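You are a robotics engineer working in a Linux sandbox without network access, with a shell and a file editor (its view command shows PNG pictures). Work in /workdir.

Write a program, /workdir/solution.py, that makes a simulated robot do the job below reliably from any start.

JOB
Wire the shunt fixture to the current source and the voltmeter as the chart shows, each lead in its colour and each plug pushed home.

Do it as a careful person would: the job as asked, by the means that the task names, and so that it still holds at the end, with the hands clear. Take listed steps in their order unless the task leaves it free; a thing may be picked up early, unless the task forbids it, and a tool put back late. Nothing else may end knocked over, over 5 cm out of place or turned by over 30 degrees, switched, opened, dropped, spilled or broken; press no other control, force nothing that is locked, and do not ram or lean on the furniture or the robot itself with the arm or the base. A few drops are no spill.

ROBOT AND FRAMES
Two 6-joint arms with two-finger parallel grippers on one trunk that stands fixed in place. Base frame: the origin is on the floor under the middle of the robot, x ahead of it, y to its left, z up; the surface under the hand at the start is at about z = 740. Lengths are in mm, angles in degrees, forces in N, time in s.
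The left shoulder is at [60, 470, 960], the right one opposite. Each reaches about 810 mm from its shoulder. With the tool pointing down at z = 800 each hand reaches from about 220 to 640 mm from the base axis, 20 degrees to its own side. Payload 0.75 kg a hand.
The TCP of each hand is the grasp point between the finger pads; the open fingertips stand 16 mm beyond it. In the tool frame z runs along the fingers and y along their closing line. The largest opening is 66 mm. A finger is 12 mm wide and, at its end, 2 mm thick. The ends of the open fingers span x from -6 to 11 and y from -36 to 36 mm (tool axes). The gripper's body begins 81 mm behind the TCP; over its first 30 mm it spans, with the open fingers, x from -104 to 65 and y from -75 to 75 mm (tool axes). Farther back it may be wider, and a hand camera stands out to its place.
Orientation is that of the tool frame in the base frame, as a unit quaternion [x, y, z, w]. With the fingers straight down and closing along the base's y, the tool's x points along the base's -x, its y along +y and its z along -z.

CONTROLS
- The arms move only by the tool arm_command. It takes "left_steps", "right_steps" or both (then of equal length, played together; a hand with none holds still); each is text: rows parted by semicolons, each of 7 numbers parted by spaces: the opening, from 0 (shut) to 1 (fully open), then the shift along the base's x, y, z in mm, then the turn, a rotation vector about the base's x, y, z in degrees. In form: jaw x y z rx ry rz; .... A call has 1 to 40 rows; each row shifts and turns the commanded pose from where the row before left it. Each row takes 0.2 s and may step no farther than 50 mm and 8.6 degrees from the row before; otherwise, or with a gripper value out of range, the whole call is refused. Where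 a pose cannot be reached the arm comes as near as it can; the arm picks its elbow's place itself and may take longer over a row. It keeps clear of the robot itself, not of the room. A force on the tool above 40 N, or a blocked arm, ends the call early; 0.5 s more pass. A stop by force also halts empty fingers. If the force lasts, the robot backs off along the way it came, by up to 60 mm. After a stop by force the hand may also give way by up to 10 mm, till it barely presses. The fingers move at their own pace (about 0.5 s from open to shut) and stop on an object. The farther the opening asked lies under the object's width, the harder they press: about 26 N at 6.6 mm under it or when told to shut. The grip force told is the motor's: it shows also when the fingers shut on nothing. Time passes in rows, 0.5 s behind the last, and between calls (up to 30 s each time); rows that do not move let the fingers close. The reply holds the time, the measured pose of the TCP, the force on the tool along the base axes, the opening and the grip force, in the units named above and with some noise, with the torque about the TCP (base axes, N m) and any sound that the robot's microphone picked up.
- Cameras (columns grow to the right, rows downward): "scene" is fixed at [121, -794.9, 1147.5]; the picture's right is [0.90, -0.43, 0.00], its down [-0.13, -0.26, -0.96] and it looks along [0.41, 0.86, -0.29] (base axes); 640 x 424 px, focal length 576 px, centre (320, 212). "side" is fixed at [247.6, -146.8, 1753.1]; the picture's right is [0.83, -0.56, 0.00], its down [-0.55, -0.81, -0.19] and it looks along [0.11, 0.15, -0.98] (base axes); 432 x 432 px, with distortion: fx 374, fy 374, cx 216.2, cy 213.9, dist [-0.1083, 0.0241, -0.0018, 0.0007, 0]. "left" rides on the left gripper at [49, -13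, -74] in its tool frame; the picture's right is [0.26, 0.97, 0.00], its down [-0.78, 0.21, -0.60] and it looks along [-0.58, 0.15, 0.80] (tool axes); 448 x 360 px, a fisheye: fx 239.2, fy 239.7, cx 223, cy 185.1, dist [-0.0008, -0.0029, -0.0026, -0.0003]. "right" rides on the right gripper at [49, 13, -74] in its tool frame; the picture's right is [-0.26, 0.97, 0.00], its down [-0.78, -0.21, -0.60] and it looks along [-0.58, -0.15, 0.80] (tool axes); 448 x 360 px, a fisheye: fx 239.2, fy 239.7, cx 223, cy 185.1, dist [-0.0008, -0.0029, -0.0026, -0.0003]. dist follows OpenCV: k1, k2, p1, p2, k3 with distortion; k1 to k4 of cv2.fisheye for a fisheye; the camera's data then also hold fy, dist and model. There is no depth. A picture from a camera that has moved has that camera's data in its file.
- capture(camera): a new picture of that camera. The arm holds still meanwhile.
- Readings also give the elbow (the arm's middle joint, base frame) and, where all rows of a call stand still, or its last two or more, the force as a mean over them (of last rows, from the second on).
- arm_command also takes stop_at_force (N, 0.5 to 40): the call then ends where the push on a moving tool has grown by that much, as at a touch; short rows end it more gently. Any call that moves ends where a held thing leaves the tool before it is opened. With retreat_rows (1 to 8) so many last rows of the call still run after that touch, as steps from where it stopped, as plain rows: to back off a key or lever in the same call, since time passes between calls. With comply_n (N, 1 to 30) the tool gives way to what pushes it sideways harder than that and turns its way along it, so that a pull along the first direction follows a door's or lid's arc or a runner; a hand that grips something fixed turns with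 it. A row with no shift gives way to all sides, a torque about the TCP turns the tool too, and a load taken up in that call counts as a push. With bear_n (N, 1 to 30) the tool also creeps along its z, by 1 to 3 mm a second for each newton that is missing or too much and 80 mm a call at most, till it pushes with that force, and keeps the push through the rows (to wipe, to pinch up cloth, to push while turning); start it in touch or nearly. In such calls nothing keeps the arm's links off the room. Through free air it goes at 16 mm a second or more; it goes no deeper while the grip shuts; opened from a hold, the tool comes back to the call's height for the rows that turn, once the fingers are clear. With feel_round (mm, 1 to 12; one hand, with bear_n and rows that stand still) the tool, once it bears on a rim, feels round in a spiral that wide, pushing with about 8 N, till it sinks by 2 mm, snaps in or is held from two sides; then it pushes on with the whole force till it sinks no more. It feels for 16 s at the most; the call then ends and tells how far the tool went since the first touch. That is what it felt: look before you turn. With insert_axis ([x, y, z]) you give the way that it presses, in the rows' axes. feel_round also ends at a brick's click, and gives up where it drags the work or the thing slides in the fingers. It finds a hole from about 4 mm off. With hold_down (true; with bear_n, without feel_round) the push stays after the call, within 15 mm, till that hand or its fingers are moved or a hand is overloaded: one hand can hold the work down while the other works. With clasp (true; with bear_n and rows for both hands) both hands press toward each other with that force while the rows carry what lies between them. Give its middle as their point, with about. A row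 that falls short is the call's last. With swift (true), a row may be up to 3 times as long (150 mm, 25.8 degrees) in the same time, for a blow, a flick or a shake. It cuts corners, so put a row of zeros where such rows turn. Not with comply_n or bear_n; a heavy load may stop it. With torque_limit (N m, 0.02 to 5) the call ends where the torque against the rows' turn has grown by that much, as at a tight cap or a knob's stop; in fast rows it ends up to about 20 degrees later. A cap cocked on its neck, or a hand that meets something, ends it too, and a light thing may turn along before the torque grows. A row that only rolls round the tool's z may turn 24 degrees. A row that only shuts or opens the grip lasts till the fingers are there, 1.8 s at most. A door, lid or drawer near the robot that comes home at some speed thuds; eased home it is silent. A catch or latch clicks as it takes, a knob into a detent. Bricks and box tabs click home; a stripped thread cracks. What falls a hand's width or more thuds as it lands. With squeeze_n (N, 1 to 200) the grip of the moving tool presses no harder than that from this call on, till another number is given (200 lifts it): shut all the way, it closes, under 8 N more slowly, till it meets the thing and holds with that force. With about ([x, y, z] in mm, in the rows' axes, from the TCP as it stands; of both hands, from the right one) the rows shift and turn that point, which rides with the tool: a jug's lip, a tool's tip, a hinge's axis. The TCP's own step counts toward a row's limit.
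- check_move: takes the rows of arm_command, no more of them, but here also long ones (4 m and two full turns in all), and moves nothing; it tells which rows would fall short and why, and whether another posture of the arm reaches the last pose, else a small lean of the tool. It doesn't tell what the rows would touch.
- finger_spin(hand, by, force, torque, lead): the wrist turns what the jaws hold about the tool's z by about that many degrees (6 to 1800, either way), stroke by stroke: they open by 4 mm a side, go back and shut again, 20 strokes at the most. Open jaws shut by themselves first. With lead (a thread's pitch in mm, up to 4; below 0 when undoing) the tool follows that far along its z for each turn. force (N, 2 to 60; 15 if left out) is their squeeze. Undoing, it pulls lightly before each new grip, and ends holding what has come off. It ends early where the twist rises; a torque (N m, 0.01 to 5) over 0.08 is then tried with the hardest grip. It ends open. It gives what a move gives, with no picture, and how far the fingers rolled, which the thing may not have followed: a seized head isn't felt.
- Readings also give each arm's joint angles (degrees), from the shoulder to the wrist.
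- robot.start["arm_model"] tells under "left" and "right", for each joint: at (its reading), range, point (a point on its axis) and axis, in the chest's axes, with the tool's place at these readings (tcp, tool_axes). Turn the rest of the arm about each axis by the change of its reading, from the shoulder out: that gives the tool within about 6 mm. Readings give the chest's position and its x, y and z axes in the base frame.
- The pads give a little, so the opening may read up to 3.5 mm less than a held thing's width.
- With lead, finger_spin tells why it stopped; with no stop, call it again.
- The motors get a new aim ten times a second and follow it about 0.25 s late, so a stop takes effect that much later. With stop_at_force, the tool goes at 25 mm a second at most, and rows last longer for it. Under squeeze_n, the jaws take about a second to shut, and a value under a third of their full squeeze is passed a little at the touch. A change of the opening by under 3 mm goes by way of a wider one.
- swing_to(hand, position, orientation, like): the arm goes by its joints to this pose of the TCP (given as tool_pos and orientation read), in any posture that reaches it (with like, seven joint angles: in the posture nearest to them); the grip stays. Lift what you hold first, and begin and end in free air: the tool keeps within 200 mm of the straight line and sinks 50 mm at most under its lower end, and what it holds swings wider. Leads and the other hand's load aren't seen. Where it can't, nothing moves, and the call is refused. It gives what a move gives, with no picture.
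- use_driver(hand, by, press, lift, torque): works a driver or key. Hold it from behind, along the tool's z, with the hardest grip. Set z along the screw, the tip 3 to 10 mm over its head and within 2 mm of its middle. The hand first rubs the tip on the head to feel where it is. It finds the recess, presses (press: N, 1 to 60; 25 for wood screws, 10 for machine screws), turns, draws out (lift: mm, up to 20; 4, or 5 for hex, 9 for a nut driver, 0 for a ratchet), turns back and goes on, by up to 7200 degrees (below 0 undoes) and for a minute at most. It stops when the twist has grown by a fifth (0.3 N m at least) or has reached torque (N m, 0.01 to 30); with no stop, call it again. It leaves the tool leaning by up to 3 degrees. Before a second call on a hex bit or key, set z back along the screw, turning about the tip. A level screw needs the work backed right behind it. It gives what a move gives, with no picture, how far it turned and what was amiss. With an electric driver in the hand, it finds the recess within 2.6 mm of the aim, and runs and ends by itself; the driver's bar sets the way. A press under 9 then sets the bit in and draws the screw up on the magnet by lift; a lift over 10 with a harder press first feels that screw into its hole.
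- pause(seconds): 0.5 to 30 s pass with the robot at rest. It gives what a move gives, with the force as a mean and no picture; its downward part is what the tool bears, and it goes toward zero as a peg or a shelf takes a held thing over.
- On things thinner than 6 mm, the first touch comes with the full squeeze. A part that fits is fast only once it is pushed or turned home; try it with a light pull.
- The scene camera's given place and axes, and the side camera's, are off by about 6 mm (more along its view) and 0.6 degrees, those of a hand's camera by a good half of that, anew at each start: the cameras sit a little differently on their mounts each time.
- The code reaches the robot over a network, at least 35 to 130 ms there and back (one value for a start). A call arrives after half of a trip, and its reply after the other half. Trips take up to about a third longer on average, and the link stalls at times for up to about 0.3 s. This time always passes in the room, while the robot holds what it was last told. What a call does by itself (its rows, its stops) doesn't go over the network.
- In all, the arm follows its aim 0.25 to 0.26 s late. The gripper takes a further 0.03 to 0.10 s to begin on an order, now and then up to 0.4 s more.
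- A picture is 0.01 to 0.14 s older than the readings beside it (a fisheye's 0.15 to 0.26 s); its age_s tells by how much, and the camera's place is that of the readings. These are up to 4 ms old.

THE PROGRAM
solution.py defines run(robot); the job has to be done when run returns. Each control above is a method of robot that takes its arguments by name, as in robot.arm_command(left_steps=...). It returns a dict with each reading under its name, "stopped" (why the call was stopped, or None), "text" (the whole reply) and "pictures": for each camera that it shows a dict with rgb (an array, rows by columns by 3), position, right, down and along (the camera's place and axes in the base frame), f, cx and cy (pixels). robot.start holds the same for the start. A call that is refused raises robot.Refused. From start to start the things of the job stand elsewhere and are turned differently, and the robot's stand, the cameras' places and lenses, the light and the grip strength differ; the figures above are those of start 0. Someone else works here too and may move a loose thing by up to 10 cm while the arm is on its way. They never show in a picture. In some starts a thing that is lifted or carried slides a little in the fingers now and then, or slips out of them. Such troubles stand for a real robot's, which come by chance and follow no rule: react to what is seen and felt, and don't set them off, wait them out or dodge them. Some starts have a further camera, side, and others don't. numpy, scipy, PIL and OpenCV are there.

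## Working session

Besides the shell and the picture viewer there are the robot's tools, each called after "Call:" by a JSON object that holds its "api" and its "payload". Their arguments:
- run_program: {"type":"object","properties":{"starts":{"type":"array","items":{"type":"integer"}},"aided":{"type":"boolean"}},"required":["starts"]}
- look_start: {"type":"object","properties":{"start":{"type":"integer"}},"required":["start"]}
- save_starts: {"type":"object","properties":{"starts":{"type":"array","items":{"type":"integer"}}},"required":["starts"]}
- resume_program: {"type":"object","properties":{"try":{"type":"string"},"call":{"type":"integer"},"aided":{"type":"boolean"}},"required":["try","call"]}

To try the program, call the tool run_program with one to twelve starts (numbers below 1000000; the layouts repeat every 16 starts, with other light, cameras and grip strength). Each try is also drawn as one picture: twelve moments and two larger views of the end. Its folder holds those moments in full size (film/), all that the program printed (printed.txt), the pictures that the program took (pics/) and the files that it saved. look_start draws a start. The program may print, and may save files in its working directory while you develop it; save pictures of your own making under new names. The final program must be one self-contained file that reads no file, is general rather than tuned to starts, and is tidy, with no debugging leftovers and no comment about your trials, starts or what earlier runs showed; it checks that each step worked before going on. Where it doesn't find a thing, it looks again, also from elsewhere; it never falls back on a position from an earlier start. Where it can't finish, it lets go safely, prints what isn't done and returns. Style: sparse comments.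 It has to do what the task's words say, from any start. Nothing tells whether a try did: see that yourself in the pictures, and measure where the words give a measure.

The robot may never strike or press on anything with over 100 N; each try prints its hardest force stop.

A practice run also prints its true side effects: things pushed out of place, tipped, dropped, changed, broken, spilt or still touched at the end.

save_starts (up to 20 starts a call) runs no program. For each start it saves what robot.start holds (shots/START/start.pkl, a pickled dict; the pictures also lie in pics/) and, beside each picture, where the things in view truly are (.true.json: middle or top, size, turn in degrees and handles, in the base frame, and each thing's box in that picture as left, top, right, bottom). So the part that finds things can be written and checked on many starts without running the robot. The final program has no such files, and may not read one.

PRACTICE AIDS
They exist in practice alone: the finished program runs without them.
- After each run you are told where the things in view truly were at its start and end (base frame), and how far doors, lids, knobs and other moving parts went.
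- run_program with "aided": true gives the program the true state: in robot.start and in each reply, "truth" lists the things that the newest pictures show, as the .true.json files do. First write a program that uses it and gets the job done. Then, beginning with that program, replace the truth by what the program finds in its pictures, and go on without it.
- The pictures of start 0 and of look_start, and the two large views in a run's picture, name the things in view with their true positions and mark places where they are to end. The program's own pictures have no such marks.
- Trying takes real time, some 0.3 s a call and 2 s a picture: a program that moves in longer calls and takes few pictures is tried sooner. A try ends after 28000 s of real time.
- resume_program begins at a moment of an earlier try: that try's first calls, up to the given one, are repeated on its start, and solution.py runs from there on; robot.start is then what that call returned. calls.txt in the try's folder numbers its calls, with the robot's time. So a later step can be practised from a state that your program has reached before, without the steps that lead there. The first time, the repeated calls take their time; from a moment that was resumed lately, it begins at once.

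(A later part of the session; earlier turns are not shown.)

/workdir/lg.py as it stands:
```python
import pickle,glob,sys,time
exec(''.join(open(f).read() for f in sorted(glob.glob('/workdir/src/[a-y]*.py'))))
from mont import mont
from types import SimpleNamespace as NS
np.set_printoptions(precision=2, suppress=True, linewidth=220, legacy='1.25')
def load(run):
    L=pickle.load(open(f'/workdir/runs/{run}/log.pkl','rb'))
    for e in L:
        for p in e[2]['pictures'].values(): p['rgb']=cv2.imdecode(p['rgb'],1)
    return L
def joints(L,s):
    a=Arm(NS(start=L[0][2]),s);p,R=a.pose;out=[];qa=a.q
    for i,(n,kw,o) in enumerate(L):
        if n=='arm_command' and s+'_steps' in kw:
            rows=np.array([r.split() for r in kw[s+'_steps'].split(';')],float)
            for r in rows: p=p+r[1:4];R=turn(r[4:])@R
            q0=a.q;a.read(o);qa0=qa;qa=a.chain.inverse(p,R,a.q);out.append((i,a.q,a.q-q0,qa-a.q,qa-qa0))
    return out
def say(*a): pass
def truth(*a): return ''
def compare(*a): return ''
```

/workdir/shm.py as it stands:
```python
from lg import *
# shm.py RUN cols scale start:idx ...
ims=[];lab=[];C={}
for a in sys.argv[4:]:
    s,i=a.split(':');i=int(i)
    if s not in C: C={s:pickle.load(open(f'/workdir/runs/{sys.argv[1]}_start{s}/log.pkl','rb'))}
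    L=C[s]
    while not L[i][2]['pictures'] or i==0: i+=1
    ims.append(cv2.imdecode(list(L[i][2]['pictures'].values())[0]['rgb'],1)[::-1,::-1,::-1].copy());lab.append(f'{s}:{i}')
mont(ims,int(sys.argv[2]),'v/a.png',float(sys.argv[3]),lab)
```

Call:
{"api": "run_program", "payload": {"starts": [0,3,6,7,8,10,11,13], "aided": true}}

```text
start 0: the program ran to its end; ended at 874 s after 472 calls; force stops 0; side effects: none; picture: runs/011_start0/film.png
truly, at the start (base frame, mm): red patch lead middle [325.0, -21.0, 747.0]; red banana plug middle [426.0, -59.0, 747.0], turned 75.0 degrees; red banana plug middle [423.0, -87.0, 746.0], turned 54.0 degrees; black patch lead middle [329.0, 148.0, 743.0]; black banana plug middle [446.0, 165.0, 746.0], turned -94.0 degrees; black banana plug middle [443.0, 117.0, 746.0], turned -94.0 degrees; yellow patch lead middle [295.0, -201.0, 743.0]; yellow banana plug middle [412.0, -185.0, 746.0], turned -94.0 degrees; yellow banana plug middle [408.0, -233.0, 746.0], turned -94.0 degrees; blue patch lead middle [332.0, 6.0, 744.0]; blue banana plug middle [448.0, 34.0, 746.0], turned -88.0 degrees; blue banana plug middle [447.0, -14.0, 746.0], turned -91.0 degrees; brass thumb nut middle [365.0, 287.0, 750.0], turned -90.0 degrees; current source middle [554.0, 153.0, 787.0], turned -86.0 degrees; brass thumb nut middle [420.0, 287.0, 750.0], turned -90.0 degrees; bench voltmeter middle [554.0, -170.0, 787.0], turned -89.0 degrees
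truly, at the end (base frame, mm): red patch lead middle [377.0, 59.0, 757.0]; red banana plug middle [488.0, 110.0, 776.0], turned -86.0 degrees; red banana plug middle [484.0, 47.0, 776.0], turned -90.0 degrees; black patch lead middle [389.0, 49.0, 757.0]; black banana plug middle [485.0, 148.0, 776.0], turned -86.0 degrees; black banana plug middle [484.0, -67.0, 776.0], turned -90.0 degrees; yellow patch lead middle [374.0, -59.0, 761.0]; yellow banana plug middle [484.0, 9.0, 776.0], turned -90.0 degrees; yellow banana plug middle [484.0, -133.0, 776.0], turned -89.0 degrees; blue patch lead middle [392.0, -61.0, 760.0]; blue banana plug middle [484.0, -29.0, 776.0], turned -90.0 degrees; blue banana plug middle [485.0, -171.0, 776.0], turned -90.0 degrees; brass thumb nut middle [365.0, 287.0, 750.0], turned -90.0 degrees; steel pillar middle [380.0, 340.0, 752.0], turned -90.0 degrees; brass thumb nut middle [420.0, 287.0, 750.0], turned -90.0 degrees; steel pillar middle [430.0, 340.0, 752.0], turned -90.0 degrees
Trying again: something holds the right arm back
All eight plugs are home.

start 3: the program ran to its end; ended at 790 s after 397 calls; force stops 0; side effects: none; picture: runs/011_start3/film.png
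truly, at the start (base frame, mm): red patch lead middle [294.0, -80.0, 743.0]; red banana plug middle [402.0, -34.0, 746.0], turned -79.0 degrees; red banana plug middle [412.0, -81.0, 746.0], turned -79.0 degrees; black patch lead middle [284.0, 187.0, 743.0]; black banana plug middle [401.0, 181.0, 746.0], turned -105.0 degrees; black banana plug middle [389.0, 134.0, 746.0], turned -105.0 degrees; yellow patch lead middle [328.0, -200.0, 743.0]; yellow banana plug middle [445.0, -184.0, 746.0], turned -94.0 degrees; yellow banana plug middle [441.0, -232.0, 746.0], turned -94.0 degrees; blue patch lead middle [290.0, 80.0, 743.0]; blue banana plug middle [406.0, 60.0, 746.0], turned -112.0 degrees; blue banana plug middle [388.0, 15.0, 746.0], turned -112.0 degrees; brass thumb nut middle [365.0, 287.0, 750.0], turned -90.0 degrees; brass thumb nut middle [420.0, 287.0, 750.0], turned -90.0 degrees; bench voltmeter middle [553.0, -165.0, 787.0], turned -90.0 degrees; steel pillar middle [380.0, 340.0, 752.0], turned -90.0 degrees
truly, at the end (base frame, mm): red patch lead middle [376.0, 57.0, 757.0]; red banana plug middle [483.0, 114.0, 776.0], turned -90.0 degrees; red banana plug middle [483.0, 47.0, 776.0], turned -89.0 degrees; black patch lead middle [384.0, 42.0, 759.0]; black banana plug middle [483.0, 152.0, 776.0], turned -90.0 degrees; black banana plug middle [484.0, -67.0, 776.0], turned -91.0 degrees; yellow patch lead middle [378.0, -44.0, 762.0]; yellow banana plug middle [483.0, 9.0, 776.0], turned -90.0 degrees; yellow banana plug middle [484.0, -127.0, 776.0], turned -91.0 degrees; blue patch lead middle [386.0, -62.0, 763.0]; blue banana plug middle [484.0, -29.0, 776.0], turned -90.0 degrees; blue banana plug middle [484.0, -165.0, 776.0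], turned -90.0 degrees; brass thumb nut middle [365.0, 287.0, 750.0], turned -90.0 degrees; steel pillar middle [380.0, 340.0, 752.0], turned -90.0 degrees; brass thumb nut middle [420.0, 287.0, 750.0], turned -90.0 degrees; steel pillar middle [430.0, 340.0, 752.0], turned -90.0 degrees
All eight plugs are home.

start 6: the program ran to its end; ended at 873 s after 447 calls; force stops 0; side effects: none; picture: runs/011_start6/film.png
truly, at the start (base frame, mm): red patch lead middle [261.0, -40.0, 743.0]; red banana plug middle [375.0, -11.0, 746.0], turned -88.0 degrees; red banana plug middle [377.0, -59.0, 746.0], turned -88.0 degrees; black patch lead middle [225.0, 128.0, 742.0]; black banana plug middle [341.0, 146.0, 746.0], turned -93.0 degrees; black banana plug middle [339.0, 99.0, 746.0], turned -93.0 degrees; yellow patch lead middle [291.0, -146.0, 743.0]; yellow banana plug middle [405.0, -175.0, 746.0], turned -116.0 degrees; yellow banana plug middle [384.0, -218.0, 746.0], turned -116.0 degrees; blue patch lead middle [313.0, 65.0, 743.0]; blue banana plug middle [429.0, 90.0, 746.0], turned -91.0 degrees; blue banana plug middle [428.0, 42.0, 746.0], turned -91.0 degrees; brass thumb nut middle [420.0, 287.0, 750.0], turned -90.0 degrees; brass thumb nut middle [365.0, 287.0, 750.0], turned -90.0 degrees; current source middle [553.0, 145.0, 787.0], turned -90.0 degrees; brass thumb nut middle [475.0, 287.0, 750.0], turned -90.0 degrees
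truly, at the end (base frame, mm): red patch lead middle [420.0, 137.0, 757.0]; red banana plug middle [484.0, 107.0, 776.0], turned -90.0 degrees; red banana plug middle [484.0, 47.0, 776.0], turned -90.0 degrees; black patch lead middle [383.0, 38.0, 759.0]; black banana plug middle [484.0, 145.0, 776.0], turned -90.0 degrees; black banana plug middle [484.0, -67.0, 776.0], turned -91.0 degrees; yellow patch lead middle [373.0, -57.0, 760.0]; yellow banana plug middle [484.0, 9.0, 776.0], turned -89.0 degrees; yellow banana plug middle [484.0, -126.0, 776.0], turned -91.0 degrees; blue patch lead middle [374.0, -96.0, 758.0]; blue banana plug middle [484.0, -29.0, 776.0], turned -90.0 degrees; blue banana plug middle [484.0, -164.0, 776.0], turned -91.0 degrees; brass thumb nut middle [365.0, 287.0, 750.0], turned -90.0 degrees; steel pillar middle [380.0, 340.0, 752.0], turned -90.0 degrees; brass thumb nut middle [420.0, 287.0, 750.0], turned -90.0 degrees; steel pillar middle [430.0, 340.0, 752.0], turned -90.0 degrees
Trying again: something lies in the way of the fingers
All eight plugs are home.

start 7: the program ran to its end; ended at 968 s after 502 calls; force stops 18, the hardest at 40 N; side effects: none; picture: runs/011_start7/film.png
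truly, at the start (base frame, mm): red patch lead middle [324.0, -110.0, 743.0]; red banana plug middle [434.0, -69.0, 746.0], turned -81.0 degrees; red banana plug middle [442.0, -116.0, 746.0], turned -81.0 degrees; black patch lead middle [270.0, 154.0, 743.0]; black banana plug middle [377.0, 202.0, 746.0], turned -78.0 degrees; black banana plug middle [387.0, 155.0, 746.0], turned -78.0 degrees; yellow patch lead middle [363.0, -211.0, 743.0]; yellow banana plug middle [467.0, -156.0, 746.0], turned -74.0 degrees; yellow banana plug middle [480.0, -202.0, 746.0], turned -74.0 degrees; blue patch lead middle [302.0, 42.0, 743.0]; blue banana plug middle [419.0, 30.0, 746.0], turned -108.0 degrees; blue banana plug middle [404.0, -16.0, 746.0], turned -108.0 degrees; current source middle [537.0, 150.0, 787.0], turned -87.0 degrees; brass thumb nut middle [365.0, 287.0, 750.0], turned -90.0 degrees; brass thumb nut middle [420.0, 287.0, 750.0], turned -90.0 degrees; shunt fixture middle [553.0, -10.0, 797.0], turned -90.0 degrees
truly, at the end (base frame, mm): red patch lead middle [382.0, 54.0, 757.0]; red banana plug middle [470.0, 110.0, 776.0], turned -87.0 degrees; red banana plug middle [501.0, 63.0, 776.0], turned -93.0 degrees; black patch lead middle [378.0, 39.0, 758.0]; black banana plug middle [467.0, 148.0, 776.0], turned -87.0 degrees; black banana plug middle [494.0, -50.0, 776.0], turned -94.0 degrees; yellow patch lead middle [402.0, -45.0, 761.0]; yellow banana plug middle [499.0, 26.0, 776.0], turned -94.0 degrees; yellow banana plug middle [516.0, -133.0, 776.0], turned -89.0 degrees; blue patch lead middle [412.0, -62.0, 760.0]; blue banana plug middle [496.0, -12.0, 776.0], turned -95.0 degrees; blue banana plug middle [516.0, -171.0, 776.0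], turned -89.0 degrees; brass thumb nut middle [365.0, 287.0, 750.0], turned -90.0 degrees; steel pillar middle [380.0, 340.0, 752.0], turned -90.0 degrees; brass thumb nut middle [420.0, 287.0, 750.0], turned -90.0 degrees; steel pillar middle [430.0, 340.0, 752.0], turned -90.0 degrees
ht hand): the force on the tool passed its limit at 40 N (the readings are from after the stop); the commanded pose is now the measured one
Trying again: the right arm was stopped: stopped in row 5 (right hand): the force on the tool passed its limit at 40 N (the readings are from after the stop); the commanded pose is now the measured one
Trying again: the right arm was stopped: stopped in row 5 (right hand): the force on the tool passed its limit at 40 N (the readings are from after the stop); the commanded pose is now the measured one
Trying again: the right arm was stopped: stopped in row 6 (right hand): the force on the tool passed its limit at 40 N (the readings are from after the stop); the commanded pose is now the measured one
Trying again: the right arm was stopped: stopped in row 5 (right hand): the force on the tool passed its limit at 40 N (the readings are from after the stop); the commanded pose is now the measured one
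Trying again: the right arm was stopped: stopped in row 6 (right hand): the force on the tool passed its limit at 40 N (the readings are from after the stop); the commanded pose is now the measured one
Trying again: the right arm was stopped: stopped in row 6 (right hand): the force on the tool passed its limit at 40 N (the readings are from after the stop); the commanded pose is now the measured one
Trying again: the right arm was stopped: stopped in row 6 (right hand): the force on the tool passed its limit at 40 N (the readings are from after the stop); the commanded pose is now the measured one
Trying again: the right arm was stopped: stopped in row 7 (right hand): the force on the tool passed its limit at 40 N (the readings are from after the stop); the commanded pose is now the measured one
Trying again: the right arm was stopped: stopped in row 7 (right hand): the force on the tool passed its limit at 40 N (the readings are from after the stop); the commanded pose is now the measured one
Trying again: the right arm was stopped: stopped in row 6 (right hand): the force on the tool passed its limit at 40 N (the readings are from after the stop); the commanded pose is now the measured one
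Trying again: the right arm was stopped: stopped in row 6 (right hand): the force on the tool passed its limit at 40 N (the readings are from after the stop); the commanded pose is now the measured one
Not done: the red plug in PLUS, the red plug in A, the blue plug in C, the yellow plug in B, the black plug in MINUS, the black plug in D

start 8: the program ran to its end; ended at 1316 s after 684 calls; force stops 0; side effects: none; picture: runs/011_start8/film.png
truly, at the start (base frame, mm): red patch lead middle [298.0, -66.0, 743.0]; red banana plug middle [410.0, -30.0, 746.0], turned -83.0 degrees; red banana plug middle [416.0, -77.0, 746.0], turned -84.0 degrees; black patch lead middle [294.0, 213.0, 743.0]; black banana plug middle [410.0, 172.0, 746.0], turned -114.0 degrees; black banana plug middle [377.0, 142.0, 746.0], turned -118.0 degrees; yellow patch lead middle [303.0, -143.0, 743.0]; yellow banana plug middle [421.0, -148.0, 746.0], turned -106.0 degrees; yellow banana plug middle [407.0, -194.0, 746.0], turned -106.0 degrees; blue patch lead middle [328.0, 95.0, 743.0]; blue banana plug middle [443.0, 76.0, 746.0], turned -110.0 degrees; blue banana plug middle [428.0, 30.0, 746.0], turned -113.0 degrees; brass thumb nut middle [365.0, 287.0, 750.0], turned -90.0 degrees; brass thumb nut middle [420.0, 287.0, 750.0], turned -90.0 degrees; current source middle [553.0, 145.0, 787.0], turned -90.0 degrees; steel pillar middle [380.0, 340.0, 752.0], turned -90.0 degrees
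truly, at the end (base frame, mm): red patch lead middle [375.0, 61.0, 756.0]; red banana plug middle [484.0, 107.0, 776.0], turned -90.0 degrees; red banana plug middle [483.0, 47.0, 776.0], turned -90.0 degrees; black patch lead middle [383.0, 36.0, 762.0]; black banana plug middle [484.0, 145.0, 776.0], turned -90.0 degrees; black banana plug middle [484.0, -66.0, 776.0], turned -91.0 degrees; yellow patch lead middle [378.0, -30.0, 755.0]; yellow banana plug middle [484.0, 10.0, 776.0], turned -91.0 degrees; yellow banana plug middle [485.0, -114.0, 776.0], turned -101.0 degrees; blue patch lead middle [385.0, -43.0, 759.0]; blue banana plug middle [484.0, -28.0, 776.0], turned -91.0 degrees; blue banana plug middle [476.0, -151.0, 776.0], turned -101.0 degrees; brass thumb nut middle [365.0, 287.0, 750.0], turned -90.0 degrees; steel pillar middle [380.0, 340.0, 752.0], turned -90.0 degrees; brass thumb nut middle [420.0, 287.0, 750.0], turned -90.0 degrees; red test board middle [310.0, 410.0, 748.0], turned -94.0 degrees
Trying again: the black plug cannot be made out in the hand
Trying again: the black plug cannot be made out in the hand
Trying again: the black plug cannot be made out in the hand
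Trying again: the black plug cannot be made out in the hand
Trying again: the black plug cannot be made out in the hand
All eight plugs are home.

start 10: the program ran to its end; ended at 1155 s after 558 calls; force stops 0; side effects: none; picture: runs/011_start10/film.png
truly, at the start (base frame, mm): red patch lead middle [315.0, -49.0, 743.0]; red banana plug middle [431.0, -22.0, 746.0], turned -82.0 degrees; red banana plug middle [430.0, -69.0, 746.0], turned -93.0 degrees; black patch lead middle [289.0, 221.0, 743.0]; black banana plug middle [396.0, 172.0, 746.0], turned -126.0 degrees; black banana plug middle [368.0, 133.0, 746.0], turned -126.0 degrees; yellow patch lead middle [315.0, -125.0, 744.0]; yellow banana plug middle [428.0, -162.0, 746.0], turned -114.0 degrees; yellow banana plug middle [403.0, -199.0, 746.0], turned -118.0 degrees; blue patch lead middle [279.0, 2.0, 744.0]; blue banana plug middle [380.0, 64.0, 746.0], turned -69.0 degrees; blue banana plug middle [395.0, 19.0, 746.0], turned -74.0 degrees; current source middle [534.0, 150.0, 787.0], turned -88.0 degrees; brass thumb nut middle [365.0, 287.0, 750.0], turned -90.0 degrees; brass thumb nut middle [420.0, 287.0, 750.0], turned -90.0 degrees; shunt fixture middle [553.0, -10.0, 797.0], turned -90.0 degrees
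truly, at the end (base frame, mm): red patch lead middle [370.0, 50.0, 754.0]; red banana plug middle [466.0, 110.0, 776.0], turned -88.0 degrees; red banana plug middle [484.0, 47.0, 776.0], turned -90.0 degrees; black patch lead middle [374.0, 35.0, 760.0]; black banana plug middle [465.0, 148.0, 776.0], turned -88.0 degrees; black banana plug middle [483.0, -67.0, 776.0], turned -90.0 degrees; yellow patch lead middle [374.0, -55.0, 757.0]; yellow banana plug middle [483.0, 9.0, 776.0], turned -90.0 degrees; yellow banana plug middle [484.0, -126.0, 776.0], turned -91.0 degrees; blue patch lead middle [374.0, -100.0, 757.0]; blue banana plug middle [484.0, -29.0, 776.0], turned -89.0 degrees; blue banana plug middle [484.0, -164.0, 776.0], turned -91.0 degrees; brass thumb nut middle [365.0, 287.0, 750.0], turned -90.0 degrees; steel pillar middle [380.0, 340.0, 752.0], turned -90.0 degrees; brass thumb nut middle [420.0, 287.0, 750.0], turned -90.0 degrees; red test board middle [310.0, 410.0, 748.0], turned -94.0 degrees
Trying again: the fingers did not close on the lead alone
Trying again: the red plug is not where it was
All eight plugs are home.

start 11: the program ran to its end; ended at 818 s after 421 calls; force stops 0; side effects: none; picture: runs/011_start11/film.png
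truly, at the start (base frame, mm): red patch lead middle [321.0, -34.0, 743.0]; red banana plug middle [438.0, -12.0, 746.0], turned -92.0 degrees; red banana plug middle [435.0, -60.0, 746.0], turned -92.0 degrees; black patch lead middle [320.0, 128.0, 743.0]; black banana plug middle [404.0, 211.0, 746.0], turned -57.0 degrees; black banana plug middle [430.0, 170.0, 746.0], turned -57.0 degrees; yellow patch lead middle [315.0, -157.0, 743.0]; yellow banana plug middle [428.0, -123.0, 746.0], turned -85.0 degrees; yellow banana plug middle [432.0, -171.0, 746.0], turned -85.0 degrees; blue patch lead middle [299.0, 40.0, 743.0]; blue banana plug middle [405.0, 93.0, 746.0], turned -74.0 degrees; blue banana plug middle [417.0, 46.0, 746.0], turned -74.0 degrees; brass thumb nut middle [365.0, 287.0, 750.0], turned -90.0 degrees; current source middle [549.0, 152.0, 787.0], turned -85.0 degrees; bench voltmeter middle [553.0, -165.0, 787.0], turned -90.0 degrees; brass thumb nut middle [420.0, 287.0, 750.0], turned -90.0 degrees
truly, at the end (base frame, mm): red patch lead middle [380.0, 44.0, 758.0]; red banana plug middle [483.0, 108.0, 776.0], turned -85.0 degrees; red banana plug middle [485.0, 47.0, 776.0], turned -90.0 degrees; black patch lead middle [379.0, 33.0, 765.0]; black banana plug middle [479.0, 146.0, 776.0], turned -86.0 degrees; black banana plug middle [484.0, -66.0, 776.0], turned -90.0 degrees; yellow patch lead middle [374.0, -56.0, 757.0]; yellow banana plug middle [484.0, 10.0, 776.0], turned -90.0 degrees; yellow banana plug middle [484.0, -127.0, 776.0], turned -90.0 degrees; blue patch lead middle [380.0, -74.0, 762.0]; blue banana plug middle [484.0, -29.0, 776.0], turned -90.0 degrees; blue banana plug middle [484.0, -165.0, 776.0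], turned -90.0 degrees; brass thumb nut middle [365.0, 287.0, 750.0], turned -90.0 degrees; steel pillar middle [380.0, 340.0, 752.0], turned -90.0 degrees; brass thumb nut middle [420.0, 287.0, 750.0], turned -90.0 degrees; red test board middle [310.0, 410.0, 748.0], turned -94.0 degrees
All eight plugs are home.

start 13: the program ran to its end; ended at 777 s after 403 calls; force stops 0; side effects: none; picture: runs/011_start13/film.png
truly, at the start (base frame, mm): red patch lead middle [290.0, -36.0, 743.0]; red banana plug middle [408.0, -29.0, 746.0], turned -98.0 degrees; red banana plug middle [401.0, -77.0, 746.0], turned -98.0 degrees; black patch lead middle [267.0, 152.0, 743.0]; black banana plug middle [379.0, 188.0, 746.0], turned -84.0 degrees; black banana plug middle [384.0, 140.0, 746.0], turned -84.0 degrees; yellow patch lead middle [288.0, -137.0, 743.0]; yellow banana plug middle [401.0, -169.0, 746.0], turned -118.0 degrees; yellow banana plug middle [378.0, -211.0, 746.0], turned -118.0 degrees; blue patch lead middle [263.0, 54.0, 743.0]; blue banana plug middle [381.0, 56.0, 746.0], turned -101.0 degrees; blue banana plug middle [372.0, 9.0, 746.0], turned -101.0 degrees; bench voltmeter middle [565.0, -167.0, 787.0], turned -91.0 degrees; current source middle [553.0, 145.0, 787.0], turned -90.0 degrees; brass thumb nut middle [365.0, 287.0, 750.0], turned -90.0 degrees; brass thumb nut middle [420.0, 287.0, 750.0], turned -90.0 degrees
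truly, at the end (base frame, mm): red patch lead middle [371.0, 71.0, 756.0]; red banana plug middle [484.0, 107.0, 776.0], turned -90.0 degrees; red banana plug middle [483.0, 48.0, 776.0], turned -90.0 degrees; black patch lead middle [382.0, 39.0, 761.0]; black banana plug middle [484.0, 145.0, 776.0], turned -90.0 degrees; black banana plug middle [484.0, -65.0, 776.0], turned -91.0 degrees; yellow patch lead middle [379.0, -60.0, 760.0]; yellow banana plug middle [483.0, 10.0, 776.0], turned -90.0 degrees; yellow banana plug middle [496.0, -127.0, 776.0], turned -91.0 degrees; blue patch lead middle [419.0, -41.0, 766.0]; blue banana plug middle [484.0, -28.0, 776.0], turned -90.0 degrees; blue banana plug middle [495.0, -164.0, 776.0], turned -93.0 degrees; brass thumb nut middle [365.0, 287.0, 750.0], turned -90.0 degrees; steel pillar middle [380.0, 340.0, 752.0], turned -90.0 degrees; brass thumb nut middle [420.0, 287.0, 750.0], turned -90.0 degrees; red test board middle [310.0, 410.0, 748.0], turned -94.0 degrees
All eight plugs are home.
```

```bash
cd /workdir && mkdir -p src_v3 && cp src/* src_v3/ && python3 st.py 011 | cut -c1-150 | awk '/start/{print;next} /REDO|SETBACK/{print;next} !/!/{print;next} /box [+-][1-9]/{print}' ; for s in 0 3 6 8 10 11 13; do echo -n "$s: "; grep -E '=====|RESEAT|SETBACK|slide out| grasp .*back [2-9][0-9]' runs/011_start$s/out.txt | awk '/=====/{printf "%s:%s(%s%s) ", $1,$3, substr($(NF-1),1,1), substr($NF,1,1);next} /grasp cost/{printf "[tug%s] ",$6;next} {printf "[%s %s] ",$1,$2}'; echo; done
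```

```text
011_start0
  63 COM rr r0 m0.92 0.9,-0.5 -2.8,-0.7 |   REDO
011_start3
011_start6
  62 COM rr r0 m0.93 -1.9,-1.0 0.1,0.2 | 4.5 8.1 9.1 10.5 12.6 12.8 | box +0 chk -4.54 q0.76
  410 VOLTS rr r0 m0.92 -1.2,-0.9 0.3,1.2 | 3.4 8.1 9.9 13.7! | box +1 chk -0.34 q0.87
011_start7
  191 B rr r8 m0.93 -0.2,-1.6 0.5,-0.4 | 4.2 9.2 10.8 11.7 12.0 13.6 | box +0 chk -1.23 q0.85
  357 C ll r-10 m0.92 0.7,-1.4 -0.3,0.4 | 2.5 7.6 9.7 11.1 13.7! | box +2 chk -1.21 q0.82
  439 A rr r16 m0.94 1.3,-0.6 -0.9,-0.9 | 3.2 7.8 11.0 14.3 14.7 16.9 | box +2 chk -2.02 q0.81
011_start8
  442 MINUS ll r0 m0.93  |   SETBACK
  483 MINUS ll r0 m0.93  |   SETBACK
  523 MINUS ll r0 m0.93  |   SETBACK
  563 MINUS ll r0 m0.93  |   SETBACK
  603 MINUS ll r0 m0.93  |   SETBACK
011_start10
011_start11
011_start13
0: 46:COM(rr) 96:D(lr) 161:MINUS(ll) 201:PLUS(rl) 263:C(rr) 303:A(rr) [319 SETBACK] 339:A(rr) 379:B(rr) 419:VOLTS(rr) 
3: 47:D(lr) 113:PLUS(ll) 150:B(rr) 189:VOLTS(rr) 228:COM(rr) 267:C(ll) 306:MINUS(ll) 344:A(rr) [355 slide] 
6: 45:COM(rr) [80 RESEAT] 104:A(ll) 143:C(ll) [156 SETBACK] 167:C(ll) [180 slide] 209:PLUS(ll) [222 slide] 250:D(lr) 315:MINUS(ll) 354:B(rr) 394:VOLTS(rr) 
8: 47:PLUS(ll) 86:B(rr) 125:VOLTS(rr) 165:COM(rr) [179 slide] 227:C(ll) [tug41] [239 slide] 294:A(rr) [tug36] [305 slide] 360:D(lr) 426:MINUS(ll) [446 SETBACK] 467:MINUS(ll) [487 SETBACK] 508:MINUS(ll) [527 SETBACK] 548:MINUS(ll) [567 SETBACK] 588:MINUS(ll) [607 SETBACK] 628:MINUS(ll) 
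10: 46:B(rr) 87:VOLTS(rr) 126:COM(rr) 169:PLUS(ll) 209:A(rl) [tug21] [220 SETBACK] 232:A(rl) [tug36] [262 SETBACK] 294:D(lr) 380:MINUS(ll) 440:C(rr) 481:A(ll) [tug41] [493 slide] 
11: 45:PLUS(ll) 84:B(rr) 123:VOLTS(rr) 162:COM(rr) 203:A(rr) 243:D(lr) 305:C(ll) [tug26] [316 slide] 368:MINUS(ll) 
13: 46:COM(rr) 86:PLUS(ll) 125:C(ll) 165:A(ll) 208:D(lr) [244 slide] 273:MINUS(ll) 311:B(rr) 351:VOLTS(rr) 
```

```bash
cd /workdir && n=$(grep -n -m1 'SETBACK' runs/011_start7/out.txt | cut -d: -f1); grep -E '=====|SETBACK|RESEAT' runs/011_start7/out.txt | cut -c1-70 | head -16; sed -n "$((n-22)),$((n+14))p" runs/011_start7/out.txt | cut -c1-170
```

```text
44 ===== PLUS [432.98 -66.79 745.48   7.    -4.01] right left
109 ===== D [383.9  157.18 745.69  14.65  -1.96] left right
176 ===== B [ 465.47 -153.97  746.11   15.63   -2.05] right right
209 RESEAT B
239 ===== VOLTS [ 457.05 -180.14  745.65  -36.13   -3.15] right right
277 ===== COM [402.91 -12.91 745.65 -16.77  -4.5 ] right right
320 ===== C [470.89  32.66 745.62  37.5   -0.79] left left
383 ===== MINUS [357.34 107.87 745.79  72.17  -2.26] left left
424 ===== A [ 450.83 -120.46  745.27  -47.07   -5.41] right right
458 RESEAT A
482 SETBACK the right arm was stopped: stopped in row 6 (right hand): 
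483 SETBACK the right arm was stopped: stopped in row 5 (right hand): 
484 SETBACK the right arm was stopped: stopped in row 5 (right hand): 
485 SETBACK the right arm was stopped: stopped in row 5 (right hand): 
486 SETBACK the right arm was stopped: stopped in row 6 (right hand): 
487 SETBACK the right arm was stopped: stopped in row 5 (right hand): 
450 push 14 11 [14.69  1.77  0.51] T [-17.    0.    0.9] yaw 2 tilt 89 box [556.0, -10.0] 
451 push 14 12.5 [16.94  2.44  0.18] T [-17.   -1.2  -0.1] yaw 3 tilt 90 box [557.0, -10.0] 
456 MOVE miss [ -0.98  -3.98 -10.36]
458 sight SHUNT FIXTURE 0.88 0.88 [3.68 4.5  0.  ] -1.4
458 check A [-2.02 -1.35 -0.08  1.16 -0.25] 0.81 T [-17.   -0.2  -0.1] yaw 2 tilt 90 box [557.0, -10.0]
458 RESEAT A
462 over [-0.48 -1.21 -1.14]
464 down [-0.5   0.13  0.63] 22.1
466 grip [ 1.08 -0.13  5.72] 10.6
467 push 12 7.5 [13.45 -0.16  4.13] T [-16.    1.8  -2.1] yaw -3 tilt 95 box [557.0, -10.0] 
468 push 14 9.5 [15.91  0.89  4.41] T [-15.1   1.6  -2.1] yaw -2 tilt 94 box [558.0, -10.0] 
469 push 14 11 [16.7   0.56  4.99] T [-17.1   0.3  -1.1] yaw 0 tilt 93 box [559.0, -10.0] 
470 heard snap
470 push 14 12.5 [18.59  0.97  4.64] T [-16.1   0.4  -2.1] yaw 0 tilt 94 box [560.0, -10.0] snap
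474 MOVE miss [ 9.16 -4.04  1.67]
476 sight SHUNT FIXTURE 0.93 0.93 [1.93 1.61 0.  ] -3.4
476 check A [-1.13 -0.62 -0.08  1.25 -0.24] 0.83 T [-16.1   0.4  -0.1] yaw 1 tilt 90 box [560.0, -10.0]
477 MOVE miss [ 1.2   0.75 10.02]
479 sight BENCH VOLTMETER 0.96 0.96 [1.3  0.77 0.  ] -0.1
479 check COM [ 0.59  0.07  0.   -0.31 -0.25] 0.82 T [-14.    0.2  -0.1] yaw 0 tilt 90 box [585.0, -170.0]
481 sight BENCH VOLTMETER 0.94 0.94 [-0.02  0.12  0.  ] 0.1
481 check VOLTS [ 0.24  0.01  0.04 -0.23  0.1 ] 0.87 T [-13.3   0.2  -0.1] yaw 0 tilt 91 box [585.0, -170.0]
482 SETBACK the right arm was stopped: stopped in row 6 (right hand): the force on the tool passed its limit at 40 N (the readings are from after the stop); the commanded
483 SETBACK the right arm was stopped: stopped in row 5 (right hand): the force on the tool passed its limit at 40 N (the readings are from after the stop); the commanded
484 SETBACK the right arm was stopped: stopped in row 5 (right hand): the force on the tool passed its limit at 40 N (the readings are from after the stop); the commanded
485 SETBACK the right arm was stopped: stopped in row 5 (right hand): the force on the tool passed its limit at 40 N (the readings are from after the stop); the commanded
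486 SETBACK the right arm was stopped: stopped in row 6 (right hand): the force on the tool passed its limit at 40 N (the readings are from after the stop); the commanded
487 SETBACK the right arm was stopped: stopped in row 5 (right hand): the force on the tool passed its limit at 40 N (the readings are from after the stop); the commanded
488 SETBACK the right arm was stopped: stopped in row 5 (right hand): the force on the tool passed its limit at 40 N (the readings are from after the stop); the commanded
489 SETBACK the right arm was stopped: stopped in row 5 (right hand): the force on the tool passed its limit at 40 N (the readings are from after the stop); the commanded
490 SETBACK the right arm was stopped: stopped in row 5 (right hand): the force on the tool passed its limit at 40 N (the readings are from after the stop); the commanded
491 SETBACK the right arm was stopped: stopped in row 6 (right hand): the force on the tool passed its limit at 40 N (the readings are from after the stop); the commanded
492 SETBACK the right arm was stopped: stopped in row 5 (right hand): the force on the tool passed its limit at 40 N (the readings are from after the stop); the commanded
493 SETBACK the right arm was stopped: stopped in row 6 (right hand): the force on the tool passed its limit at 40 N (the readings are from after the stop); the commanded
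494 SETBACK the right arm was stopped: stopped in row 6 (right hand): the force on the tool passed its limit at 40 N (the readings are from after the stop); the commanded
495 SETBACK the right arm was stopped: stopped in row 6 (right hand): the force on the tool passed its limit at 40 N (the readings are from after the stop); the commanded
496 SETBACK the right arm was stopped: stopped in row 7 (right hand): the force on the tool passed its limit at 40 N (the readings are from after the stop); the commanded
```

```bash
cd /workdir && python3 - <<'E'
import pickle,numpy as np
L=pickle.load(open('runs/011_start7/log.pkl','rb'))
for i in (477,478,480,482,483,484,490,499):
    n,kw,o=L[i];r=np.array([x.split() for x in kw.get('right_steps','0 0 0 0 0 0 0').split(';')],float)
    print(i,n,len(r),r[:,1:].sum(0).round(),o['right_tool_pos'],o['right_wrist_force'],o['right_joint angles'],o['right_elbow'],[ (t['name'][:5],t['centre'][:2],t['yaw']) for t in o.get('truth',[]) if 'shunt' in t['name']])
E
ls runs/011_start7/film; python3 shm.py 011 3 1 7:476 7:481 8:442 8:446 8:483 8:487
```

```text
477 arm_command 12 [  38. -227.   11.  -13.   -1.   -0.] [498.8, -172.4, 844.7] [9.0, 7.3, -3.5] [38.3, 33.8, 0.0, 84.2, -14.8, 48.8, 49.6] [228.8, -333.6, 1176.5] [('shunt', [560.0, -10.0], -93.0)]
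478 arm_command 5 [ -6.  -1. -27.  -2.   1.   0.] [496.1, -174.7, 832.6] [1.3, 1.1, 3.6] [38.6, 34.7, 0.0, 85.2, -16.1, 47.9, 50.5] [231.4, -330.7, 1171.3] [('shunt', [560.0, -10.0], -93.0)]
480 arm_command 6 [ 5. 43.  6.  1. -1. -1.] [500.5, -134.2, 834.4] [-7.8, -6.9, 0.8] [41.8, 39.7, 0.0, 75.7, -15.9, 52.7, 52.8] [236.9, -314.5, 1152.8] [('shunt', [560.0, -10.0], -93.0)]
482 arm_command 7 [-29.  71.   0.  -0.  -1.  -4.] [501.1, -112.5, 837.0] [1.9, 3.0, 6.6] [44.8, 45.5, 0.0, 64.3, -18.8, 63.5, 62.2] [240.7, -290.6, 1126.5] [('shunt', [567.0, 1.0], -94.0)]
483 arm_command 7 [-31.  52.  -9.   3.  -0.   3.] [501.4, -113.3, 837.0] [-1.3, -0.2, 6.2] [44.7, 45.5, 0.0, 64.1, -18.6, 63.7, 61.8] [242.5, -289.4, 1129.1] [('shunt', [567.0, 1.0], -94.0)]
484 arm_command 7 [-31.  53.  -9.   3.  -1.   3.] [502.5, -112.3, 837.1] [-0.5, 1.1, 7.1] [44.7, 45.7, 0.0, 63.9, -18.6, 63.6, 62.1] [239.3, -287.4, 1130.0] [('shunt', [567.0, 1.0], -94.0)]
490 arm_command 7 [-34.  52. -10.   3.  -0.   4.] [503.8, -112.4, 837.8] [0.5, 1.8, 5.0] [44.7, 46.1, 0.0, 63.0, -18.6, 64.4, 62.1] [241.1, -290.2, 1125.6] [('shunt', [567.0, 2.0], -94.0)]
499 arm_command 7 [-35.  53. -10.   3.  -0.   4.] [506.1, -112.6, 838.2] [-0.3, 0.9, 6.4] [44.5, 46.0, 0.0, 63.1, -18.7, 63.7, 62.3] [243.7, -291.3, 1126.1] [('shunt', [567.0, 2.0], -94.0)]
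00_0s.png
01_31s.png
02_74s.png
03_118s.png
04_151s.png
05_191s.png
06_291s.png
07_381s.png
08_473s.png
09_608s.png
10_834s.png
11_968s.png
```

View /workdir/v/a.png

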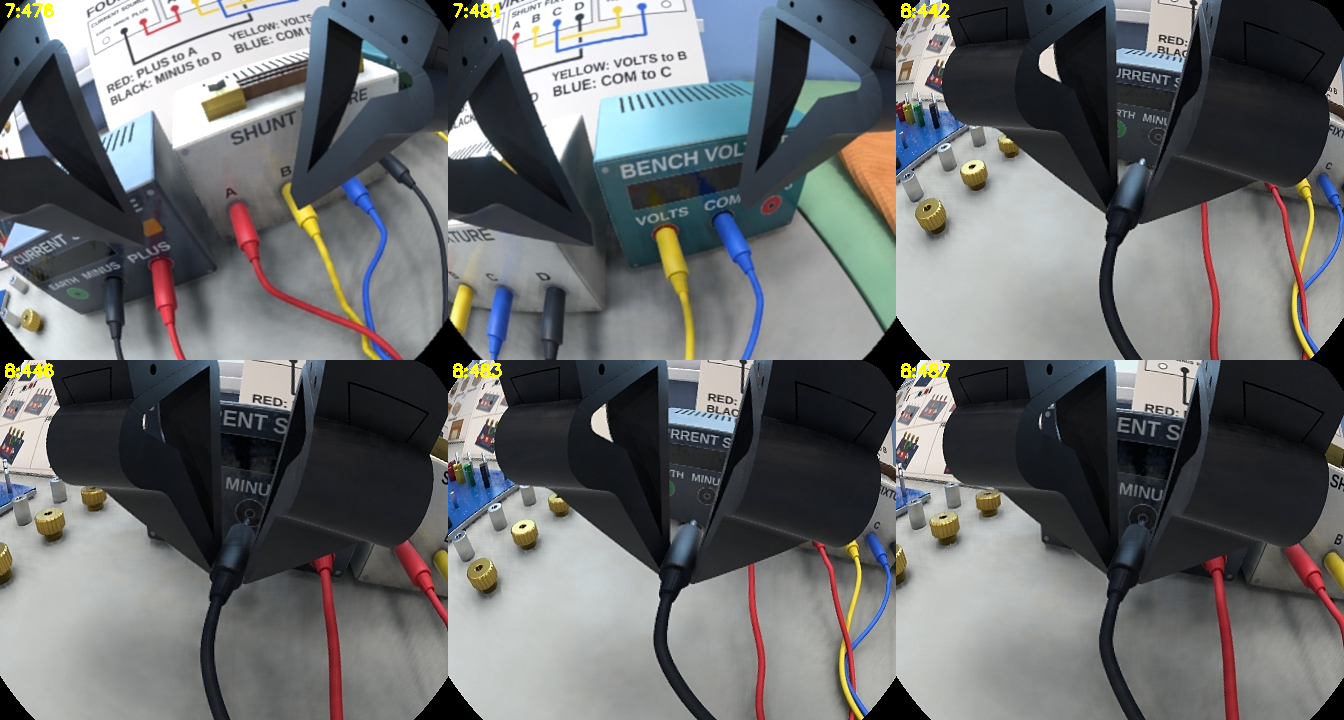

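```bash
cd /workdir && sed -n '/^442 held/,/^446 SETB/p' runs/011_start8/out.txt | cut -c1-150; sed -n '/^644 held/,/^650 /p' runs/011_start8/out.txt | cut -c1-150; grep -E 'sight BENCH' runs/011_start8/out.txt | awk '{print $1,$5,$6,$7,$8,$9,$10,$11,$12}' | awk '{if ($NF>1.5||$NF<-1.5) print}'; echo; sed -n '/^303 ====/,/^339 ====/p' runs/011_start0/out.txt | cut -c1-150 | head -14; echo; sed -n '/^143 ====/,/^156 SETB/p' runs/011_start6/out.txt | cut -c1-150; echo; sed -n '/^209 ====/,/^294 ====/p' runs/011_start10/out.txt | grep -v sight | cut -c1-190
```

```text
442 held fresh [  4.65   0.21 -11.42   0.65  -5.59] 0.57
442 approach 85 roll 0.0 match 0.93 miss [-84.05   2.39  23.77] mouth [ 0.45 -0.13  0.2 ] T [-113.     2.    27.9] yaw 1 tilt 87 box [553.0, 145.0]
444 held [  4.46   0.12 -11.32   0.41  -6.23] 0.36
444 held fresh [  3.9    0.01 -10.38   0.4   -5.3 ] 0.36
444 approach 28 roll 0.0 match 0.94 miss [-31.08  -0.81  -3.68] mouth [ 0.01 -0.14  0.04] T [-59.   -1.   -3.1] yaw -2 tilt 93 box [553.0, 145.0]
446 held [ 3.79  0.11 -9.79  0.7  -3.79] 0.25
446 held fresh [ 3.34  0.08 -9.87  0.94 -6.16] 0.27
446 SETBACK the black plug cannot be made out in the hand
294 0.0 0.92 [-1.52 19.63 0. ] -13.6 

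303 ===== A [409.97 -99.05 745.48 -56.65  -3.12] right right
307 hover [409.97 -99.05 745.48 -56.65  -3.12] (4.0, 0.0) [[409.19, -98.0, 745.86, -57.74, -1.31, 1.0]]
307 grasp cost 0.00 back 4 roll 0.0 room 11.4 11.4
311 over [-0.1  -0.53 -0.19]
313 down [0.93 0.82 0.36] 23.0
315 grip [2.06 2.55 2.96] 11.0
317 MOVE miss [12.28 -8.79 -4.4 ]
319 SETBACK something holds the right arm back
324 lay [402.   -78.   745.93   0.     0.  ] 0.0 [1.02 2.12 3.69] 11.0
332 sight BENCH VOLTMETER 0.91 0.91 [0.5  0.06 0.  ] 0.2
333 MOVE miss [ 0.87 -0.32 -8.56]
335 sight SHUNT FIXTURE 0.94 0.94 [0.4  0.44 0.  ] 0.0
336 MOVE miss [-0.65  0.25  9.94]
339 sight CURRENT SOURCE 0.87 0.87 [-0.17  0.21  0.  ] -0.0

143 ===== C [446.67 109.78 745.43  75.3   -0.95] left left
145 MOVE miss [-1.71  4.02 -6.97]
148 hover [446.67 109.78 745.43  75.3   -0.95] (21, -12.0) [[442.36, 113.43, 745.02, 59.78, -11.73, 0.89]]
148 grasp cost 0.03 back 4 roll -4.0 room 11.4 11.4
152 over [-0.25 -0.13 -0.28]
155 down [ 3.2  -9.26  7.94] 24.0
156 SETBACK something lies in the way of the fingers

209 ===== A [474.12 -42.68 745.46  22.14  -1.12] right left
212 hover [474.12 -42.68 745.46  22.14  -1.12] (21, 2.0) [[476.86, -41.7, 745.08, 23.42, -1.97, 0.76]]
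212 grasp cost 1.46 back 21 roll -4.0 room 9.8 9.8
216 over [ 0.01  0.3  -0.91]
218 down [-0.04 -1.08  0.45] 20.0
220 grip [-0.51 -0.57  0.19] 11.0
220 SETBACK the fingers did not close on the lead alone
224 MOVE miss [2.06 2.45 8.86]
229 MOVE miss [-0.32  1.61 12.13]
232 loose red(476,-43,23 q0.67) blu(360,44,67 q0.75) bla(370,142,-34 q0.81) bla(397,181,-34 q0.70) bla-extra(347,-308,171 q0.21 FALSE) bla-extra(445,-319,-12 q0.19 FALSE)
232 plan A(rl 9.3) C(rr 5.0) D(lr 4.9) MINUS(ll 0.1)
232 ===== A [475.97 -43.45 745.76  22.88  -1.36] right left
233 MOVE miss [ 0.73 -1.15  8.2 ]
235 MOVE miss [-0.97 -3.51 -7.91]
238 hover [475.97 -43.45 745.76  22.88  -1.36] (21, -4.0) [[476.32, -42.76, 745.08, 22.42, -3.87, 0.7]]
238 grasp cost 1.50 back 36 roll 0.0 room 7.4 7.4
242 over [-1.45 -1.48 -0.76]
244 down [0.3  0.27 0.55] 15.3
246 grip [0.5  0.55 0.68] 2.1
251 lay [402.   -12.   745.93   0.     0.  ] 0.0 [0.88 1.69 2.76] 2.1
257 MOVE miss [ 0.35  3.81 11.97]
259 MOVE miss [-1.62  3.33 -9.04]
262 hover [402.   -12.   745.93   0.     0.  ] (4.0, 0.0) []
262 SETBACK the red plug is not where it was
263 MOVE miss [ 0.65 -3.78 10.84]
268 MOVE miss [-1.05 -1.49 11.63]
276 MOVE miss [ 1.09 -1.6  -8.  ]
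284 MOVE miss [ 0.38  2.53 11.66]
286 MOVE miss [-1.07  5.06 -6.46]
289 MOVE miss [ 2.33 -5.34  6.37]
294 loose red(470,-13,10 q0.50) red-extra(360,30,-149 q0.36 FALSE) red-extra(476,-20,70 q0.35 FALSE) red-extra(334,-325,64 q0.10 FALSE) red-extra(346,-322,177 q0.08 FALSE) blu(360,44,72 q0.9
294 plan D(lr 3.5) A(ll 13.2) C(rr 7.0) MINUS(ll 0.1)
294 ===== D [368.41 142.63 746.52 -35.22   0.11] left right
```

```bash
cd /workdir && sed -n '/^227 ====/,/^294 ====/p' runs/011_start8/out.txt | grep -v -E 'push|held|MOVE' | cut -c1-170 | head -40; python3 shm.py 011 4 .85 8:232 8:254 8:285 8:290 10:212 10:238 10:262 10:484 6:148 6:160 0:307 0:330
```

```text
227 ===== C [473.25  81.38 745.75  42.7    0.5 ] left left
231 hover [473.25  81.38 745.75  42.7    0.5 ] (21, -12.0) [[474.86, 85.37, 744.76, 46.0, -1.47, 0.68]]
231 grasp cost 1.52 back 41 roll -12.0 room 7.4 7.4
235 over [-0.14 -0.73 -0.59]
237 down [0.32 0.95 0.79] 15.1
239 grip [0.7  1.53 0.19] 2.8
239 slide out [-41.68 -43.16]
246 lay [410.   210.   745.93   0.     0.  ] 0.0 [-0.82 -3.48  3.07] 2.6
255 hover [410.   210.   745.93   0.     0.  ] (4.0, 0.0) [[400.64, 189.62, 745.73, 25.12, -10.87, 0.86]]
257 hover [400.64 189.62 745.73  25.12 -10.87] (4.0, 0.0) [[399.61, 191.37, 746.88, 21.95, -16.05, 0.97]]
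257 grasp cost 0.17 back -4 roll 0.0 room 11.4 11.4
261 over [ 0.09 -0.35  0.39]
263 down [-1.67 -0.02  0.25] 22.3
265 grip [-0.43 -0.17  0.54] 11.0
269 approach 85 roll -12.0 match 0.97 miss [-84.45  -3.31  31.68] mouth [-0.    0.33  0.2 ] T [-112.    -3.    34.9] yaw 1 tilt 82 box [553.0, -10.0]
271 approach 28 roll -8.0 match 0.97 miss [-29.83   1.91  -4.76] mouth [-0.23  0.33  0.06] T [-57.    2.   -5.1] yaw -1 tilt 91 box [553.0, -10.0]
273 approach 12 roll -8.0 match 0.94 miss [-12.8    0.24   0.34] mouth [0.06 0.46 0.2 ] T [-39.    1.   -1.1] yaw -1 tilt 92 box [553.0, -10.0]
275 approach 4 roll -8.0 match 0.89 miss [-3.63  0.1  -1.09] mouth [-0.08  0.47  0.13] T [-30.    0.   -2.1] yaw -1 tilt 92 box [553.0, -10.0]
279 heard snap
285 sight SHUNT FIXTURE 0.95 0.95 [0.13 1.04 0.  ] 0.2
285 check C [-0.06  0.06  0.02 -0.18 -0.02] 0.84 T [-14.    0.   -0.1] yaw 0 tilt 91 box [553.0, -10.0]
288 sight CURRENT SOURCE 0.91 0.91 [-0.2   0.01  0.  ] 0.2
290 sight SHUNT FIXTURE 0.95 0.95 [ 0.09 -0.66  0.  ] -0.4
294 sight BENCH VOLTMETER 0.0 0.92 [-1.52 19.63  0.  ] -13.6
294 loose red(458,-110,-46 q0.83) bla(403,165,-29 q0.78) bla(371,138,-26 q0.72) bla-extra(344,-315,172 q0.14 FALSE) bla-extra(433,-325,-5 q0.10 FALSE)
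294 plan A(rr 12.2) D(lr 4.6) MINUS(ll 0.1)
294 ===== A [ 458.27 -110.41  745.53  -45.89   -1.36] right right
```

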